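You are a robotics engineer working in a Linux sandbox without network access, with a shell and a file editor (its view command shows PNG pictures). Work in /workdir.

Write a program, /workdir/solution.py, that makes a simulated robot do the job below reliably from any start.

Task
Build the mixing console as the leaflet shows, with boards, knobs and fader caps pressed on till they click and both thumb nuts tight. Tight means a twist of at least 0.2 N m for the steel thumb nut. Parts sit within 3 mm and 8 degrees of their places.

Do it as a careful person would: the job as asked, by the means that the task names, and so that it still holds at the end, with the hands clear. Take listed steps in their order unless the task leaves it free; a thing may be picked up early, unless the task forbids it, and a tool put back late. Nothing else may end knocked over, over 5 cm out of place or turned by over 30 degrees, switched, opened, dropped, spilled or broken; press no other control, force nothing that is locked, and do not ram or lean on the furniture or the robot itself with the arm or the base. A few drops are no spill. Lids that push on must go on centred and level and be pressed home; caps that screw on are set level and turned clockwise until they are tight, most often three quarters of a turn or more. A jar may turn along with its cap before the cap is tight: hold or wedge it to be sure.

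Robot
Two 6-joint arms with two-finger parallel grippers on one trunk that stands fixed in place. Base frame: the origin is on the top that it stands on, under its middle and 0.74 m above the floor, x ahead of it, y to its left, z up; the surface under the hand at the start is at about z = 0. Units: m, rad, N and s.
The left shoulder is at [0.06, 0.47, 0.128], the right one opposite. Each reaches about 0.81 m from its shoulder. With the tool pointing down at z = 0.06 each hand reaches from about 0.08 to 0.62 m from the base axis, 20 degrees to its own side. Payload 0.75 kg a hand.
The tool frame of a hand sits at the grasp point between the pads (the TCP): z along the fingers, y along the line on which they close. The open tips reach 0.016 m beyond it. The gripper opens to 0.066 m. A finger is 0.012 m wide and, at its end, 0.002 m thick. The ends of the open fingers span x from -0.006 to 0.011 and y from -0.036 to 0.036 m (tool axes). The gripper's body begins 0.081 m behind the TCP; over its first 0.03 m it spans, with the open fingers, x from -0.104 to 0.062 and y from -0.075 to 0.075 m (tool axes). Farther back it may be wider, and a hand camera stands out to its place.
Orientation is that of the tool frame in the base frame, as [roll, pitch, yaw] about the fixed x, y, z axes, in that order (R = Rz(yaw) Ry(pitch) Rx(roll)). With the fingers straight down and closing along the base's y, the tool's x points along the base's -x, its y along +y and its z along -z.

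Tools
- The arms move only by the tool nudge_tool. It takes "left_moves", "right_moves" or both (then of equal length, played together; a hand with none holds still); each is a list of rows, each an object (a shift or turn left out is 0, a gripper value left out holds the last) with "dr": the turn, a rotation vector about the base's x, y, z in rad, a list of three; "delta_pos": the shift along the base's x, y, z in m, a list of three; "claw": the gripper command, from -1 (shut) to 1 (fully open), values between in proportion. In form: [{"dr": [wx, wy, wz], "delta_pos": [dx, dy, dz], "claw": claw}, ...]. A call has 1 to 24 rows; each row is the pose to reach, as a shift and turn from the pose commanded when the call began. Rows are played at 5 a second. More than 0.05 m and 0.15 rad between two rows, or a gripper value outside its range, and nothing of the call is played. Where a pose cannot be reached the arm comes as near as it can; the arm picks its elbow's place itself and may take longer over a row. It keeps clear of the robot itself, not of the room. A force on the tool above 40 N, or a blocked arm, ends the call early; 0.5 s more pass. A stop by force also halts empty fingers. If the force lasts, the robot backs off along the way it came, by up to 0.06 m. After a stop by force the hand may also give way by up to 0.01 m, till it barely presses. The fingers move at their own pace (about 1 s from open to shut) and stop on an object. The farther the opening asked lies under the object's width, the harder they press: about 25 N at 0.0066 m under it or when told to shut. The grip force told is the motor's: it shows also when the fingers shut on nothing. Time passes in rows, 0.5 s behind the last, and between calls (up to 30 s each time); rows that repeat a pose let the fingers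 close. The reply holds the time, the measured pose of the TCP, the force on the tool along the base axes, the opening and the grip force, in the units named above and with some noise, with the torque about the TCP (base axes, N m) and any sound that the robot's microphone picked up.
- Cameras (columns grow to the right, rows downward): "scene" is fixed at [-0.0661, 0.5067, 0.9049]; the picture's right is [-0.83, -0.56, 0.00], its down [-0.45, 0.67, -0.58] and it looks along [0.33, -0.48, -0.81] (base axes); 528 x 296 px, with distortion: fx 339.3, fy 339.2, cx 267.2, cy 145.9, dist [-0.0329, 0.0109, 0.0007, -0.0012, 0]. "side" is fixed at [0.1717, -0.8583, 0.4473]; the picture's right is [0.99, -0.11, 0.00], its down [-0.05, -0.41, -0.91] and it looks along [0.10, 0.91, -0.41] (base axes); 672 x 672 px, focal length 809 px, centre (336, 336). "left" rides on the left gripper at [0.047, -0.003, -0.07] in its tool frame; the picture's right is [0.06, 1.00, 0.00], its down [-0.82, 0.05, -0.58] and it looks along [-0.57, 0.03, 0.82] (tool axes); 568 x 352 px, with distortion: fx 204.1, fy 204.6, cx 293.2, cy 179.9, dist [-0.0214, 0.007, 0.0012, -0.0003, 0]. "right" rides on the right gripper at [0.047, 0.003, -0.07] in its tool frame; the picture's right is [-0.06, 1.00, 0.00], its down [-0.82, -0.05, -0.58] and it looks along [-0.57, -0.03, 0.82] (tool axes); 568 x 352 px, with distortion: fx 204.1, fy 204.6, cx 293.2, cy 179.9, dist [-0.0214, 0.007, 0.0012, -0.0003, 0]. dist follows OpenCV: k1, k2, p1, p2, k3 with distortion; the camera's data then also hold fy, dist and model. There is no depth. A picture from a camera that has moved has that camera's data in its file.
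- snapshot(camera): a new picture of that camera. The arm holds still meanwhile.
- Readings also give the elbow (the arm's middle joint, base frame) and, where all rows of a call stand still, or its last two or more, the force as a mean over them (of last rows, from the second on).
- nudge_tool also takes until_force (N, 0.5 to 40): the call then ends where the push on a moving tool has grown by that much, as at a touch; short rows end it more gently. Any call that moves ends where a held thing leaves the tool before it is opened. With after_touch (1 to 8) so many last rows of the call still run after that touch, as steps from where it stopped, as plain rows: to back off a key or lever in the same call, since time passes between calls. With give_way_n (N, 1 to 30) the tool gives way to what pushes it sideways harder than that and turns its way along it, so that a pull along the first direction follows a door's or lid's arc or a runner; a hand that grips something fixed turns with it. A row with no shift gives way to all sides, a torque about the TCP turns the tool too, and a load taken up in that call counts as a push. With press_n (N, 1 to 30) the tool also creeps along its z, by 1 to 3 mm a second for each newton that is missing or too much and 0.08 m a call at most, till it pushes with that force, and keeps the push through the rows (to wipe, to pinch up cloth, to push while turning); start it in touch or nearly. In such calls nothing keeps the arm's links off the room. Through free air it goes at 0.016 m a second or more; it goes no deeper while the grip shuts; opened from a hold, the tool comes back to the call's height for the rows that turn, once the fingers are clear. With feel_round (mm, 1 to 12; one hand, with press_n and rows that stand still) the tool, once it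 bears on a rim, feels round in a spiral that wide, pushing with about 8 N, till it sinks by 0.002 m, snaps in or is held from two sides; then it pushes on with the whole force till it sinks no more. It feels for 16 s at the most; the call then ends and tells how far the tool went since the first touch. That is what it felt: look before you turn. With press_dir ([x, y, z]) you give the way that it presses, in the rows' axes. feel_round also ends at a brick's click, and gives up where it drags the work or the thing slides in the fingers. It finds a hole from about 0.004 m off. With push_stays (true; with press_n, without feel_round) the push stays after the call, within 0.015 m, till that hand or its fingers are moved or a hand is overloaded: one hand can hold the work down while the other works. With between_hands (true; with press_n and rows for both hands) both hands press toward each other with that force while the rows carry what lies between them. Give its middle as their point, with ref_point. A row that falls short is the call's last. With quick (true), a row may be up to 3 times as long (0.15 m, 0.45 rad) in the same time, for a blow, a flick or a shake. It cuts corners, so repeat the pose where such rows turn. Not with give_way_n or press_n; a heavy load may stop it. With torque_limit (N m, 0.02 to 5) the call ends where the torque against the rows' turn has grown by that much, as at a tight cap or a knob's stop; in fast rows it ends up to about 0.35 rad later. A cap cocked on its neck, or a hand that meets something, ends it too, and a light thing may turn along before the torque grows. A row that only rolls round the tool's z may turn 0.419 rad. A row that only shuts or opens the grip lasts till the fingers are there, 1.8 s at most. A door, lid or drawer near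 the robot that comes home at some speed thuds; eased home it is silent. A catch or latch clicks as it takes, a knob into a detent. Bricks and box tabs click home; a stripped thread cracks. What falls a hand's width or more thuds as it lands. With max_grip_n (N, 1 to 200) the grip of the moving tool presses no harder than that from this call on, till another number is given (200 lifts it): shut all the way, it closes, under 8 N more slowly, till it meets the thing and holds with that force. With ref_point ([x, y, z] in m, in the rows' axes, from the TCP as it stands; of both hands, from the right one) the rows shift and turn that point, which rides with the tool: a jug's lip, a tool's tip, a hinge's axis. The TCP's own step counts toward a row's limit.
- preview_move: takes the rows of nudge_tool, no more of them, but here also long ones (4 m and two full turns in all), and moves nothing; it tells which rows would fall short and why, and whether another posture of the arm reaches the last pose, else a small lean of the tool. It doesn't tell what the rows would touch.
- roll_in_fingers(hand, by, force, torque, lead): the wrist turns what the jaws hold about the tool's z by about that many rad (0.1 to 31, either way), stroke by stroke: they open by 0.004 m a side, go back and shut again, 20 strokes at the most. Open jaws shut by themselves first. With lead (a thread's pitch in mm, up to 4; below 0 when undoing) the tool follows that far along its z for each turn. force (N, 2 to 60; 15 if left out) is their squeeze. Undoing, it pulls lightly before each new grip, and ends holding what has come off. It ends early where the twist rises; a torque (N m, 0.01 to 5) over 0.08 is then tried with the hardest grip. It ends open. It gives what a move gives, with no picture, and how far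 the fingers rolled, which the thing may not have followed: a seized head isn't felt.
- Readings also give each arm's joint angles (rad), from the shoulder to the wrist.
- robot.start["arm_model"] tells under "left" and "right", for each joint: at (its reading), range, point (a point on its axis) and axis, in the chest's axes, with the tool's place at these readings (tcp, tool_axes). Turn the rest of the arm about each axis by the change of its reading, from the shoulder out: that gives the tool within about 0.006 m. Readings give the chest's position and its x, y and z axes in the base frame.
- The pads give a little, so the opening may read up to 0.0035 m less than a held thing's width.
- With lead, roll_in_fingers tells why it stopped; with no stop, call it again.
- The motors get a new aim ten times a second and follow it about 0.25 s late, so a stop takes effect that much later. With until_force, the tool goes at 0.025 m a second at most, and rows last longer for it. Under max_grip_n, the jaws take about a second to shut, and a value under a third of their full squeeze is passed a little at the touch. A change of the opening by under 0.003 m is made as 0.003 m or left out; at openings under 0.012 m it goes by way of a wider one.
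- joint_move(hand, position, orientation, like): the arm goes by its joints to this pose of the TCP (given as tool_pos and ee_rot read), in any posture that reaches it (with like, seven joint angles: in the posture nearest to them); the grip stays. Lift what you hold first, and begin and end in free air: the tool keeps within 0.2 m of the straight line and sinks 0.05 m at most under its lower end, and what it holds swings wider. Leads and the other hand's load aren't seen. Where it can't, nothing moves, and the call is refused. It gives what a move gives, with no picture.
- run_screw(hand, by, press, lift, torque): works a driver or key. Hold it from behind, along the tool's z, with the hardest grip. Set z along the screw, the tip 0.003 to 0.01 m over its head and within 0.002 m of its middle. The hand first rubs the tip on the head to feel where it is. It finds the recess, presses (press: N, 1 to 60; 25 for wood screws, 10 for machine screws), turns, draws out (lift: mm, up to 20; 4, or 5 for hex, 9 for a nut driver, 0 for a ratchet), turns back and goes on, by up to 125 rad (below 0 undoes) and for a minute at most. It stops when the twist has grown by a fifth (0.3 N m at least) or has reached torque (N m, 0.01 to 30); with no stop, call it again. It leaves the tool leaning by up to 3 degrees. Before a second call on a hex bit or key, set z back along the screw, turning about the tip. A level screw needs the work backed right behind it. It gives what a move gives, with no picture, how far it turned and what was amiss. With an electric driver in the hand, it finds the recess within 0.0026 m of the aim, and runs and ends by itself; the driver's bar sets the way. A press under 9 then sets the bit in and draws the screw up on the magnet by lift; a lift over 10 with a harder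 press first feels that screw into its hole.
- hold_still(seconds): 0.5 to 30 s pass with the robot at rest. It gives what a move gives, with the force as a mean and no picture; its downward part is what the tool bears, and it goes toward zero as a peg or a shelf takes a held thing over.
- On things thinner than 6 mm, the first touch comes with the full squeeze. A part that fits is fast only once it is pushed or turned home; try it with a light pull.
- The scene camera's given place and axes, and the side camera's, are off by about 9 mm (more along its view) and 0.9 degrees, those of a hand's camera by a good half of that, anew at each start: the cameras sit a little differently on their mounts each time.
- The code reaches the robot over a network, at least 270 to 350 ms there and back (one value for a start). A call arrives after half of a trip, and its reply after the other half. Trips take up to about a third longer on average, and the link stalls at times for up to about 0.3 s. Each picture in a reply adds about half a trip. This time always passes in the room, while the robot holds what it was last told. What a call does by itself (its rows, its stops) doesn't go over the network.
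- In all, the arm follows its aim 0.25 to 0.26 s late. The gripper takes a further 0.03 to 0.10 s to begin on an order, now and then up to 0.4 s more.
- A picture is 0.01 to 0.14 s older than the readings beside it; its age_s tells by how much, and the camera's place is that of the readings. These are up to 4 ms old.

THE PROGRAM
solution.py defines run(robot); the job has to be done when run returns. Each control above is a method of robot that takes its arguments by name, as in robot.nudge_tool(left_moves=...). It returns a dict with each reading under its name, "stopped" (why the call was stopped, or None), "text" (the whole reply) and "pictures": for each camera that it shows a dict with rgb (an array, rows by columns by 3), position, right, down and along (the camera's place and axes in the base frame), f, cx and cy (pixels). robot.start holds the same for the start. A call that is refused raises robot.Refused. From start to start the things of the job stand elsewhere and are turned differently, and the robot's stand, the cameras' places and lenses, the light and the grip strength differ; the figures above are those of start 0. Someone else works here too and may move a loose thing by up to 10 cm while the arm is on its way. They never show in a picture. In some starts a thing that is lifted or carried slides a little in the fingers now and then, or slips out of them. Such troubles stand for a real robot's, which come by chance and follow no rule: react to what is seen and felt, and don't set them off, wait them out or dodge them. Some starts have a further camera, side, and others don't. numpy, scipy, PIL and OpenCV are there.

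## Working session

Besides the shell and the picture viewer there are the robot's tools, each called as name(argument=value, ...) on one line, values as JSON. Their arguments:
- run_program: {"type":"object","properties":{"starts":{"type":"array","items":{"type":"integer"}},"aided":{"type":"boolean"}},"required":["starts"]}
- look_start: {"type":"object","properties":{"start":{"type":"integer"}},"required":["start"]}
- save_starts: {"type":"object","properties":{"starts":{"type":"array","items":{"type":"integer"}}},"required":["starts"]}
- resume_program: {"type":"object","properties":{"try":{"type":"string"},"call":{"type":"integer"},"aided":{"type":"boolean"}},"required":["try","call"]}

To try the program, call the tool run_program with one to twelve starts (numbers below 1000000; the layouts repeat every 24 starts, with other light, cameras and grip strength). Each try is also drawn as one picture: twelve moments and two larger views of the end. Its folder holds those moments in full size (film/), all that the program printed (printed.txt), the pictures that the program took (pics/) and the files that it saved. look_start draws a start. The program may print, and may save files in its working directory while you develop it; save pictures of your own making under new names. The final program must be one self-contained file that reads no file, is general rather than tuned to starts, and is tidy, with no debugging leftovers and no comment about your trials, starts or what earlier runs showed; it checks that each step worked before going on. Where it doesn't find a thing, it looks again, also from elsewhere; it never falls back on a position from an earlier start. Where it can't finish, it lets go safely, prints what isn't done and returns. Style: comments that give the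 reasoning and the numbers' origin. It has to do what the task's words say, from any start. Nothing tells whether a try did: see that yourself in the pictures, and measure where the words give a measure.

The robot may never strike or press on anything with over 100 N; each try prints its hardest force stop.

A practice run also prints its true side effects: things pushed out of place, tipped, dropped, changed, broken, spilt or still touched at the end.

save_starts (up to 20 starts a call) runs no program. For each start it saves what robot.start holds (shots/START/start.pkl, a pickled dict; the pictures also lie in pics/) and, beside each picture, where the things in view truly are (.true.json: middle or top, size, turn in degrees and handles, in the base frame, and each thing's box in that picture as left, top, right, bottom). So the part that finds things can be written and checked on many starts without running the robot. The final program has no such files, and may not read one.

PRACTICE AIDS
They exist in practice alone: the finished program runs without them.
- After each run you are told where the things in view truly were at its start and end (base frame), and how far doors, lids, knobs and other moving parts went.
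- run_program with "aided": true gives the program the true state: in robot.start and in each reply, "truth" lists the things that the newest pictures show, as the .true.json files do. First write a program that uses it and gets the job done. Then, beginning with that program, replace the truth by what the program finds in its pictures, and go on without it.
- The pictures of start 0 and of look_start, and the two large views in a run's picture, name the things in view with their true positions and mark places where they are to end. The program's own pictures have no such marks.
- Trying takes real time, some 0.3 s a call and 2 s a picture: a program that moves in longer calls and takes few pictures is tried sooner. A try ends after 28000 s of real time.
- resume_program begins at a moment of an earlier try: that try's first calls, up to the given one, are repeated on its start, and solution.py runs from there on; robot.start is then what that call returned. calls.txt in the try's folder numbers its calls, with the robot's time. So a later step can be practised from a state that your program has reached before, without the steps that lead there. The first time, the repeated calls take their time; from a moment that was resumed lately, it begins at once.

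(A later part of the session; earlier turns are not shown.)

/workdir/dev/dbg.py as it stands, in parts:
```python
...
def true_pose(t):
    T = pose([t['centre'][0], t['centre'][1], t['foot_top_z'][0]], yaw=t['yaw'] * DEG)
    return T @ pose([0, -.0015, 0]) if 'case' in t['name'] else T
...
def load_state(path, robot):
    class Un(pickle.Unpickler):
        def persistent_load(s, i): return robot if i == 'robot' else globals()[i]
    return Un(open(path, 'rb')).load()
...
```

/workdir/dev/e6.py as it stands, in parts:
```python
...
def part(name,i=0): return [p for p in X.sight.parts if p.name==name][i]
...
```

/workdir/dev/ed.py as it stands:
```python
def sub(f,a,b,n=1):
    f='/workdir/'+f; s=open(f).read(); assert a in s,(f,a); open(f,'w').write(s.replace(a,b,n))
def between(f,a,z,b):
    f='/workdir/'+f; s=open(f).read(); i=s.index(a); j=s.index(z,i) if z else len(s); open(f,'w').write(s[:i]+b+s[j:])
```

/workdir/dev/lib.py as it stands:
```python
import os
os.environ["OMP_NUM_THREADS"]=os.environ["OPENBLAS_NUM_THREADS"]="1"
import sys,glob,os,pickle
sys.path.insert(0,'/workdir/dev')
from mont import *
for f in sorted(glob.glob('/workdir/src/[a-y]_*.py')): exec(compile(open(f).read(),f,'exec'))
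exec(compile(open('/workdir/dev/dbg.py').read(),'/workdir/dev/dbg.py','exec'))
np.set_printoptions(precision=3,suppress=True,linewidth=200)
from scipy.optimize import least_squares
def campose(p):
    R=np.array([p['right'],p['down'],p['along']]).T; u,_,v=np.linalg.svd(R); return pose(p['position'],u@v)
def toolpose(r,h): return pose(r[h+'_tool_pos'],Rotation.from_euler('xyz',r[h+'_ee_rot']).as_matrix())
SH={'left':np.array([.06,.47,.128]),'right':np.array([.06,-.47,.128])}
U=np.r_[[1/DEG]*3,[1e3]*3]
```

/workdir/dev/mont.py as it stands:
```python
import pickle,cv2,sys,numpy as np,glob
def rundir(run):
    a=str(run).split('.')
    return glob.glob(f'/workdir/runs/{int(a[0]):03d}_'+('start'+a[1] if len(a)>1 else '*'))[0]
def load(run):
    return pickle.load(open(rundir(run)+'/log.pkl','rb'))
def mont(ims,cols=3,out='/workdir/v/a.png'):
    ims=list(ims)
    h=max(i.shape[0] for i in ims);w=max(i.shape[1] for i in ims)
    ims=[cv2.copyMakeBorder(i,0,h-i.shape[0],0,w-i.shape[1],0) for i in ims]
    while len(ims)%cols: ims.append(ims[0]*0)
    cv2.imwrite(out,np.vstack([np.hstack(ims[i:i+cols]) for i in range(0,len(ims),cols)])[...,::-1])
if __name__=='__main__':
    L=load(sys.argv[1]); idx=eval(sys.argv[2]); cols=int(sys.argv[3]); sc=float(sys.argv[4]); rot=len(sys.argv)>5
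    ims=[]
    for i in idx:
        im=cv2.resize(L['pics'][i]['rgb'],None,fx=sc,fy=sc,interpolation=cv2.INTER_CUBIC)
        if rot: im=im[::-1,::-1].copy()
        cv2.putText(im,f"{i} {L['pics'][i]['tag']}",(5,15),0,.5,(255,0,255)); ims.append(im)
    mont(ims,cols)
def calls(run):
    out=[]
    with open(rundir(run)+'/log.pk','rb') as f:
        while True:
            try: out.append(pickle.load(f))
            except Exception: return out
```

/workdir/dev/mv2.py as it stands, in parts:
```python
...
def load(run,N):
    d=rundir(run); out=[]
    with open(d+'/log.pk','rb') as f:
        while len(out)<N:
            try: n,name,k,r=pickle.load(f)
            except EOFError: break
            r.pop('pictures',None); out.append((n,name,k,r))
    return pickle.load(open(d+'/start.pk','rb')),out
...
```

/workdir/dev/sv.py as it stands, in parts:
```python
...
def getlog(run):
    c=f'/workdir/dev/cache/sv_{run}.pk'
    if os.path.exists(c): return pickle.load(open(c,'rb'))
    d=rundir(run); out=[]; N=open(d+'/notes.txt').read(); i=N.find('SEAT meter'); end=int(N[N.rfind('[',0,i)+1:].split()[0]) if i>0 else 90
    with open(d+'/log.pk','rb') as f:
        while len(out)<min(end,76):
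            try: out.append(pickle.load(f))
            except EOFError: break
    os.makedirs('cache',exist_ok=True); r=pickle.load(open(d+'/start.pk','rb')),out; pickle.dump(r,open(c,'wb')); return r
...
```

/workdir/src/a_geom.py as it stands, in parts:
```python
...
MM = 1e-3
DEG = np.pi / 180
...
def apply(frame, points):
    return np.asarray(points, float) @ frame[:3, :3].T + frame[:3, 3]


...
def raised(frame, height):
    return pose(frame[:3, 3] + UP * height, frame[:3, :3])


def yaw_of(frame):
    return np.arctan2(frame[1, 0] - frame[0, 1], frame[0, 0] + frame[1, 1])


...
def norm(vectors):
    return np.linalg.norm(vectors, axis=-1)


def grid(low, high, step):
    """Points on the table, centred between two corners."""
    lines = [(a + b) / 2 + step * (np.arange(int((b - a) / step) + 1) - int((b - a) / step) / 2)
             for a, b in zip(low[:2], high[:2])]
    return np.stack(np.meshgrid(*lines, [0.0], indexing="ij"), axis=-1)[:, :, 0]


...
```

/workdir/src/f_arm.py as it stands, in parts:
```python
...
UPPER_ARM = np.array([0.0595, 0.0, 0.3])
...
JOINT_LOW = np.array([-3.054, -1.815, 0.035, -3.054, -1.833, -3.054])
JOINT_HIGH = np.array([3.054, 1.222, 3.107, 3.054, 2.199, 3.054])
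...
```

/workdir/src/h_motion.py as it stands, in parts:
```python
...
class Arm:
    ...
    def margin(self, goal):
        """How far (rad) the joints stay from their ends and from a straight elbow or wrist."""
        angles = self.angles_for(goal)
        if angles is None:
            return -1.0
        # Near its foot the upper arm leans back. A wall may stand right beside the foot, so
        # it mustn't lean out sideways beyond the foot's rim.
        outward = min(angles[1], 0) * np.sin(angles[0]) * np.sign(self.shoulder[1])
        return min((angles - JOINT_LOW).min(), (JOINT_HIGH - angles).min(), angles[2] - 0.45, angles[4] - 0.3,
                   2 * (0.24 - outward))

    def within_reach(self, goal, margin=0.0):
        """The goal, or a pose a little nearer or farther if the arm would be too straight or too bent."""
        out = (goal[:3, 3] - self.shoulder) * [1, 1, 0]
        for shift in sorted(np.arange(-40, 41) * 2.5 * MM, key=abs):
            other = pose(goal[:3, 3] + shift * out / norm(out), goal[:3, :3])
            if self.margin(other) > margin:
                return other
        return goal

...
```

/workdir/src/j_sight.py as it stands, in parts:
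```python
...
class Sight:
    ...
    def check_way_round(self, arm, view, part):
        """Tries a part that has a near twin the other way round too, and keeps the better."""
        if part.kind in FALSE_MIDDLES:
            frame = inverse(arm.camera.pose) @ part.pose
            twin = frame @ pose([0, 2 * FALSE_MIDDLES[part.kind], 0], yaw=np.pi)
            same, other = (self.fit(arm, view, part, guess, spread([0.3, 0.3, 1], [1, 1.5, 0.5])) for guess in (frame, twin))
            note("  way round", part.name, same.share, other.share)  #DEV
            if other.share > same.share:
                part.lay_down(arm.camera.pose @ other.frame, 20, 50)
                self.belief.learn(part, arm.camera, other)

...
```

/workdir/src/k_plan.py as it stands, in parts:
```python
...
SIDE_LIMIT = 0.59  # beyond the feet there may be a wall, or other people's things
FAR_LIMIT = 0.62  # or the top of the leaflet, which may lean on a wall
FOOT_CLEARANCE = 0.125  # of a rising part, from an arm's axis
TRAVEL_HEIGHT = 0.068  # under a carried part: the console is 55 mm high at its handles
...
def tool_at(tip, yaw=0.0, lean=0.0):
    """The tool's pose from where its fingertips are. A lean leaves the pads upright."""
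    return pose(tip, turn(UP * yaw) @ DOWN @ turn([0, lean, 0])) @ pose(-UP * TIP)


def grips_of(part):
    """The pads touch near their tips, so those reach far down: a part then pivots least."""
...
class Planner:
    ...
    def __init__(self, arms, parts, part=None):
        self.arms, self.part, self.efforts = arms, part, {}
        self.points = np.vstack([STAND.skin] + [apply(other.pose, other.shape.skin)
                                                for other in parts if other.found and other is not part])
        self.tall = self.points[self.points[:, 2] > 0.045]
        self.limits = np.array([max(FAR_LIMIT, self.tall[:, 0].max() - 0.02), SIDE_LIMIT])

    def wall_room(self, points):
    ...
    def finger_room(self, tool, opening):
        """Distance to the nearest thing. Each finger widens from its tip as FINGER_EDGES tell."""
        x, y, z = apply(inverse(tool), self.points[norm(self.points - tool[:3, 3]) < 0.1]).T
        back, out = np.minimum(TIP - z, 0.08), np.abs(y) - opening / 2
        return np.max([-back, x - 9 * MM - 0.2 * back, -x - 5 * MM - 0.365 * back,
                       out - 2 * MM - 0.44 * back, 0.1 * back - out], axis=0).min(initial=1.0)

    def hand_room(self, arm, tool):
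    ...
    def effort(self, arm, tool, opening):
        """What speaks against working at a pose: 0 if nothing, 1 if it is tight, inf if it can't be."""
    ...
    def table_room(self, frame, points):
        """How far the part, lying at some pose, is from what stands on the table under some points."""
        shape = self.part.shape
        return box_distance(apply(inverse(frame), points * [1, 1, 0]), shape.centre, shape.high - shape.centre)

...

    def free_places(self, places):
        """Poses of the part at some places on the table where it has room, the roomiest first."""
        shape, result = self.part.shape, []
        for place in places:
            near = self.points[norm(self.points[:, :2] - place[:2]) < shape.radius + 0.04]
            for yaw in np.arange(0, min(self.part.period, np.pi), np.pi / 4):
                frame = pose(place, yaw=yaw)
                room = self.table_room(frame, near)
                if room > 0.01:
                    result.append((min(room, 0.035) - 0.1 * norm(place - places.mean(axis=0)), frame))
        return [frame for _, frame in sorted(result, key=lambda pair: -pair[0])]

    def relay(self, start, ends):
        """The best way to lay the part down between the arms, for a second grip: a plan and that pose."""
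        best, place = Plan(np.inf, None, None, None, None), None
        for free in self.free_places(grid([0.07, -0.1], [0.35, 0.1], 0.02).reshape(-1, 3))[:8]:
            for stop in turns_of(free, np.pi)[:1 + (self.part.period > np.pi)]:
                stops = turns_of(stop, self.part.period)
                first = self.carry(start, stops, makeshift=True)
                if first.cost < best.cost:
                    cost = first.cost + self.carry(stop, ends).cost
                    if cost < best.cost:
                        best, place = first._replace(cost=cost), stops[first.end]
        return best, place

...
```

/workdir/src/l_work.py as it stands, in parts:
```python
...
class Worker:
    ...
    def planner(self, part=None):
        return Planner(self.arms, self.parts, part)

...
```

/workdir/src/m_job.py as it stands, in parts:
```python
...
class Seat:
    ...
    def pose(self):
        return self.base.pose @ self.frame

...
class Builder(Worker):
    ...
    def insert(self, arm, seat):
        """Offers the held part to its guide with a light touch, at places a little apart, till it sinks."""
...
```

View /workdir/v/a.png

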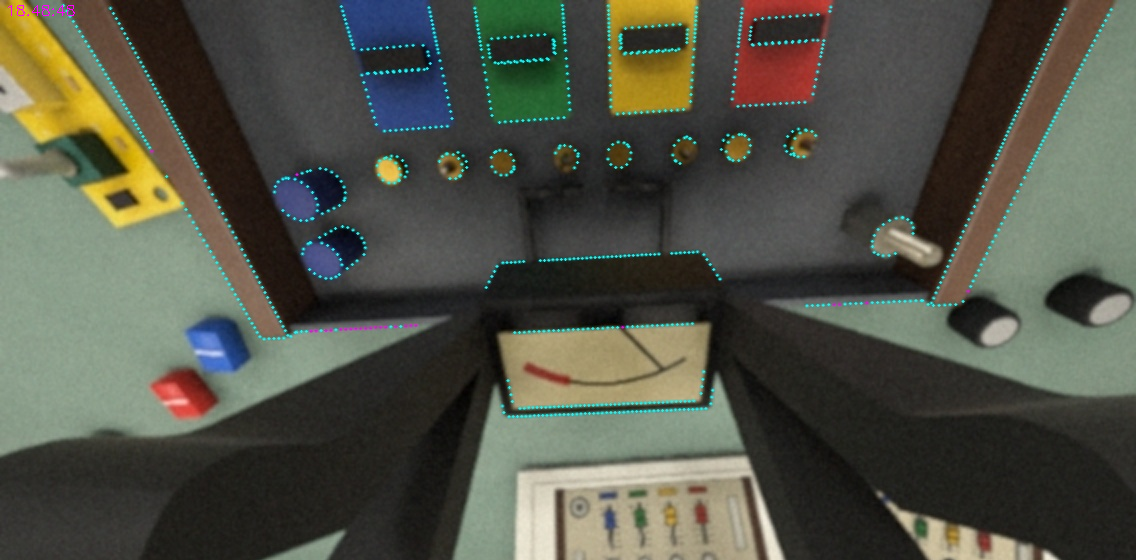

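```bash
cd /workdir; cat > /tmp/e.py <<'E'
import sys; sys.path.insert(0,'/workdir/dev')
from ed import *
P='src/k_plan.py'
sub(P,"FAR_LIMIT = 0.62  # or the top of the leaflet, which may lean on a wall\n","")
sub(P,"        self.limits = np.array([max(FAR_LIMIT, self.tall[:, 0].max() - 0.02), SIDE_LIMIT])\n",
'''        # Where the leaflet stands at the far side of the table, a wall may be right behind it.
        far = self.tall[:, 0].max() - 0.02
        self.limits = np.array([max(far, 0.62) if far > 0.45 else np.inf, SIDE_LIMIT])
''')
S='src/j_sight.py'
sub(S,"[1, 1.5, 0.5])","[1, 4, 0.5])")
sub(S,"if other.share > same.share:","if other.share > same.share + 0.04:")
E
python3 /tmp/e.py; python3 - <<'E'
import json
for n in range(24):
    T=json.load(open(f'/workdir/shots/{n}/pics/000_scene.true.json'))['things']
    t=max(T,key=lambda t:t['centre'][0]); u=max(T,key=lambda t:abs(t['centre'][1])); print(n,t['centre'][:2],u['centre'][:2],end='; ')
E
./mk '{"limit":5}'; cd dev; python3 mock.py 23 & python3 mock.py 7; wait; grep -h "PLAN.*\(meter\|cap\)" /tmp/m_start{23,7}/notes.txt
```

```text
0 [0.454, -0.157] [0.416, 0.376]; 1 [0.484, 0.331] [0.243, -0.394]; 2 [0.481, 0.28] [0.236, -0.372]; 3 [0.425, -0.295] [0.224, -0.414]; 4 [0.535, 0.333] [0.267, 0.367]; 5 [0.464, -0.24] [0.439, 0.366]; 6 [0.52, 0.29] [0.345, -0.373]; 7 [0.466, -0.386] [0.238, -0.432]; 8 [0.517, 0.329] [0.26, -0.377]; 9 [0.464, 0.351] [0.284, -0.375]; 10 [0.447, 0.306] [0.405, 0.378]; 11 [0.469, -0.151] [0.177, -0.37]; 12 [0.463, -0.228] [0.418, 0.4]; 13 [0.489, 0.285] [0.224, -0.407]; 14 [0.518, -0.231] [0.289, -0.367]; 15 [0.45, -0.189] [0.449, 0.387]; 16 [0.496, 0.268] [0.411, -0.34]; 17 [0.482, 0.24] [0.293, -0.418]; 18 [0.486, -0.22] [0.316, -0.433]; 19 [0.492, 0.243] [0.35, -0.343]; 20 [0.501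, 0.245] [0.471, 0.391]; 21 [0.445, 0.293] [0.217, -0.416]; 22 [0.507, 0.314] [0.338, -0.351]; 23 [0.234, 0.416] [0.234, 0.416]; 7 The console is built.
    [518 867s cpu 16 relays [] routes 2
23 The console is built.
    [552 949s cpu 20 relays ['yc'] routes 5
[41 59s] PLAN meter 1.09 left open 62.0 grip 0.0 margin 0.19 0.48 None
[411 694s] PLAN red cap 0.04 left open 27.8 grip 0.0 margin 0.48 0.46 None
[442 750s] PLAN yellow cap 6.48 left open 35.9 grip 1.29 margin 0.48 0.48 [100. -20.]
[460 782s] PLAN yellow cap 0.41 right open 35.9 grip 0.31 margin 0.48 0.48 None
[490 838s] PLAN green cap 0.22 left open 27.8 grip 0.16 margin 0.45 0.48 None
[522 898s] PLAN blue cap 0.65 left open 27.8 grip 0.54 margin 0.38 0.48 None
[43 63s] PLAN meter 0.3 right open 62.0 grip 0.0 margin 0.48 0.48 None
[404 676s] PLAN red cap 0.05 right open 27.8 grip 0.0 margin 0.48 0.46 None
[433 728s] PLAN yellow cap 0.04 right open 27.8 grip 0.0 margin 0.48 0.48 None
[461 775s] PLAN green cap 0.03 right open 27.8 grip 0.0 margin 0.48 0.48 None
[489 821s] PLAN blue cap 0.05 right open 27.8 grip 0.0 margin 0.48 0.48 None
```

```bash
cd /workdir/dev; cat > /tmp/t.py <<'E'
from lib import *
T=json.load(open(f'/workdir/shots/23/pics/000_scene.true.json'))['things']
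for t in T:
    if 'cap' in t['name']:
        print(t['name'],t['centre'],t['yaw'])
        for yaw,op in ((0,.036),(90,.028)):
            print([round((norm(apply(true_pose(t)@tool_at([0,0,.004],yaw*DEG,l*DEG),[[0,s*(op/2+.009),-.04] for s in (1,-1)])-[.07,.47,.03]).min()-.14)*1e3) for l in (-32,-22,-12,0,12,22,32)])
E
PYTHONPATH=. python3 /tmp/t.py
```

```text
Traceback (most recent call last):
  File "/tmp/t.py", line 1, in <module>
    from lib import *
  File "/workdir/dev/lib.py", line 5, in <module>
    from mont import *
  File "/workdir/dev/mont.py", line 1, in <module>
    import pickle,cv2,sys,numpy as np,glob
ModuleNotFoundError: No module named 'cv2'
```

```bash
cd /workdir/dev; cp /tmp/t.py t.py; python3 t.py; ../nt 18.143 637 646
```

```text
red fader cap [0.066, 0.182, 0.007] 85.0
[178, 170, 160, 149, 137, 127, 118]
[130, 129, 128, 127, 126, 126, 125]
yellow fader cap [0.072, 0.339, 0.007] 96.0
[23, 15, 6, -5, -17, -26, -36]
[-29, -29, -29, -28, -26, -25, -23]
green fader cap [0.063, 0.22, 0.007] 112.0
[130, 122, 113, 102, 91, 82, 73]
[79, 82, 86, 91, 96, 101, 105]
blue fader cap [0.065, 0.272, 0.007] 65.0
[79, 71, 62, 51, 40, 31, 22]
[54, 49, 45, 40, 35, 31, 27]
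637 look case 0.92/757 1.1; red cap 0.89/45 0.1;
637 SEATED red fader cap True True [-0. -0. 0. -0. -0. 0.]
637 CHECK seated red cap est [260.7 -40.2 38.4] true-est [0.3 3.2 0.6] yaw 96.11 96.0 tilt 0.06 0
637 SEAT yellow fader cap
637 PLAN yellow cap 1.02 left open 35.9 grip 0.69 margin 0.37 0.39 None
639 look yellow cap 1.00/32 0.7; green cap 0.94/32 0.4; blue cap 0.97/34 0.1;
641 look yellow cap 1.00/49 0.6;
642 settle [-0.1 0. 0.1 -1.1 0.7 -5.1]
643 settle [-1.2 -0.3 0. -0. -0.2 0.5]
644 shut 21.4
644 CHECK shut yellow cap est [68.4 336.7 6.3] true-est [2.6 2.3 0.7] yaw 96.14 96.0 tilt 0.0 0
646 look yellow cap 1.00/72 0.5;
646 inhand cap [-0.2 -1.8 -0.3 0.5 -0.1 -0.6] [-0.1 -0.2 -0.4] 21.4
646 CHECK held yellow cap est [68.3 335.3 35.5] true-est [2.7 1.7 0.5] yaw 96.33 96.0 tilt 0.57 0
```

```bash
cd /workdir/dev; cat > t.py <<'E'
from lib import *
job=load_state('/workdir/runs/018_start143/st/637.pk',None)
p=[p for p in job.parts if p.name=='yellow cap'][0]; p.failures=collections.Counter()
P=job.planner(p); a=job.arms[0]
for g in grips_of(p):
    T=p.pose@g.frame
    if g.width>.02: print(g.name,round(P.effort(a,T,g.width+.014),2),np.array([a.margin(T),a.margin(raised(T,.03)),P.finger_room(T,g.width+.014),P.hand_room(a,T)]))
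print([(p.name,p.place) for p in job.parts])
E
python3 t.py; grep -i knob ../shots/23/pics/000_scene.true.json | head -0; python3 -c "
import json
print([(t['centre']) for t in json.load(open('/workdir/shots/23/pics/000_scene.true.json'))['things'] if 'knob' in t['name']])"
```

```text
[[-0.018, -0.107, 0.009], [0.065, -0.323, 0.009], [0.055, -0.152, 0.009]]Traceback (most recent call last):
  File "/workdir/dev/t.py", line 2, in <module>
    job=load_state('/workdir/runs/018_start143/st/637.pk',None)
  File "/workdir/dev/dbg.py", line 63, in load_state
    return Un(open(path, 'rb')).load()
           ~~~~~~~~~~~~~~~~~~~~~~~~~^^
TypeError: Grip.__new__() missing 2 required positional arguments: 'cost' and 'makeshift'
```

```bash
cd /workdir/dev; sed -i 's/^job=load_state/import lib; G=lib.Grip; lib.Grip=collections.namedtuple("Grip","a b c")\njob=load_state/; s/^p=\[p for/lib.Grip=G\np=[p for/; /^print(\[(p.name/d' t.py; python3 t.py
```

```text
((0, 0, 4), 0, 0) inf [-0.525 -0.743  0.013 -0.026]
((0, 0, 4), 0, -12) inf [-0.113 -0.318  0.019 -0.022]
((0, 0, 4), 0, 12) inf [-0.998 -1.224  0.007 -0.026]
((0, 0, 4), 0, -22) inf [-0.069 -0.067  0.022 -0.002]
((0, 0, 4), 0, 22) inf [-1.    -1.     0.002 -0.028]
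((0, 0, 4), 0, -32) inf [-0.073 -0.071  0.021  0.023]
((0, 0, 4), 0, 32) inf [-1.    -1.    -0.006 -0.028]
((0, 0, 4), 180, 0) inf [-0.533 -0.751  0.013 -0.002]
((0, 0, 4), 180, -12) inf [-1.007 -1.233  0.007 -0.021]
((0, 0, 4), 180, 12) inf [-0.12  -0.326  0.017  0.018]
((0, 0, 4), 180, -22) inf [-1.    -1.     0.002 -0.028]
((0, 0, 4), 180, 22) inf [0.202 0.004 0.016 0.032]
((0, 0, 4), 180, -32) inf [-1.    -1.    -0.005 -0.028]
((0, 0, 4), 180, 32) 0.0 [0.48  0.317 0.018 0.05 ]
```

```bash
cd /workdir; cat > /tmp/e.py <<'E'
import sys; sys.path.insert(0,'/workdir/dev')
from ed import *
M='src/h_motion.py'
between(M,"        outward = min(angles[1]","    def within_reach",'''        inward = -np.sin(angles[0]) * np.sign(self.shoulder[1])
        outward = (0.02 - UPPER_ARM[2] * np.sin(min(angles[1], 0))) * inward + 0.045 * abs(np.cos(angles[0]))
        return min((angles - JOINT_LOW).min(), (JOINT_HIGH - angles).min(), angles[2] - 0.45, angles[4] - 0.3,
                   7 * (0.113 - outward))

''')
P='src/k_plan.py'
between(P,"    def free_places(","    def relay(",'''    def free_places(self, yaw):
        """A dozen poses on the table where the part has room, roomy ones between the arms first."""
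        options, result = [], []
        for place in grid([0.07, -0.3], [0.35, 0.3], 0.02).reshape(-1, 3):
            near = self.points[norm(self.points[:, :2] - place[:2]) < self.part.shape.radius + 0.04]
            for turned in np.arange(0, min(self.part.period, np.pi), np.pi / 4):
                frame = pose(place, yaw=yaw + turned)
                room = self.table_room(frame, near)
                if room > 0.01:
                    options.append((min(room, 0.035) - 0.1 * norm(place - [0.21, 0, 0]) - MM * turned, frame))
        for _, frame in sorted(options, key=lambda option: -option[0]):
            if len(result) < 12 and all(norm((frame - other)[:3, 3]) > 0.05 for other in result):
                result.append(frame)
        return result

''')
sub(P,"self.free_places(grid([0.07, -0.1], [0.35, 0.1], 0.02).reshape(-1, 3))[:8]","self.free_places(yaw_of(ends[0]))")
E
python3 /tmp/e.py; ./mk '{"limit":5}'; ./mockall; cd /tmp; grep "PLAN" m_start*/notes.txt | sed -E 's/m_start//; s/.notes.txt:\[[0-9]+ [0-9]+s\]//; s/(red|yellow|green|blue) /\1_/' | awk '$4>1.3 || $NF!="None"' | cut -c1-110
```

```text
0 ok [736 [rb, n] r2 | 1 ok [521 [] r3 | 2 ok [526 [] r4 | 3 ok [523 [] r2 | 4 ok [581 [rb, bb, n] r4 | 5 ok [558 [rb, n] r2 | 6 ok [547 [n] r4 | 7 ok [518 [] r2 | 8 ok [527 [] r4 | 9 ok [573 [rb, n] r7 | 10 ok [526 [] r2 | 11 ok [519 [] r2 | 12 ok [546 [n] r3 | 13 ok [522 [] r4 | 14 ok [522 [] r2 | 15 ok [519 [] r2 | 16 ok [524 [] r4 | 17 ok [526 [] r3 | 18 ok [516 [] r2 | 19 ok [558 [rb, n] r3 | 20 ok [552 [n] r7 | 21 ok [525 [] r2 | 22 ok [522 [] r3 | 23 ok [532 [] r6 | 

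0 PLAN red_board 0.11 right open 26.0 grip 0.0 margin 0.51 0.3 [120. 100.]
0 PLAN nut 0.03 right open 38.2 grip 0.0 margin 0.45 0.59 [160.  20.]
12 PLAN nut 0.18 right open 38.2 grip 0.16 margin 0.45 0.45 [180. -60.]
15 PLAN nut 1.44 right open 38.2 grip 0.54 margin 0.3 0.15 None
19 PLAN red_board 0.1 right open 26.0 grip 0.0 margin 0.49 0.31 [100. 100.]
19 PLAN nut 0.02 right open 38.2 grip 0.0 margin 0.45 0.54 [160.  40.]
20 PLAN nut 0.14 right open 38.2 grip 0.0 margin 0.46 0.6 [140.   0.]
23 PLAN yellow_cap 1.34 left open 35.9 grip 0.69 margin 0.31 0.4 None
4 PLAN red_board 0.11 right open 26.0 grip 0.0 margin 0.49 0.61 [ 100. -100.]
4 PLAN blue_board 1.13 right open 27.7 grip 0.94 margin 0.34 0.46 [ 240. -200.]
4 PLAN nut 0.21 right open 38.2 grip 0.16 margin 0.47 0.54 [140. -60.]
5 PLAN red_board 0.1 right open 26.0 grip 0.0 margin 0.5 0.31 [100. 100.]
5 PLAN nut 0.2 right open 38.2 grip 0.16 margin 0.45 0.4 [140. -60.]
6 PLAN blue_board 1.85 right open 20.0 grip 0.54 margin 0.31 0.42 None
6 PLAN nut 0.03 right open 38.2 grip 0.0 margin 0.45 0.57 [180. -60.]
9 PLAN red_board 0.11 right open 26.0 grip 0.0 margin 0.5 0.61 [120. -40.]
9 PLAN nut 0.04 right open 38.2 grip 0.0 margin 0.45 0.59 [160.   0.]
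```

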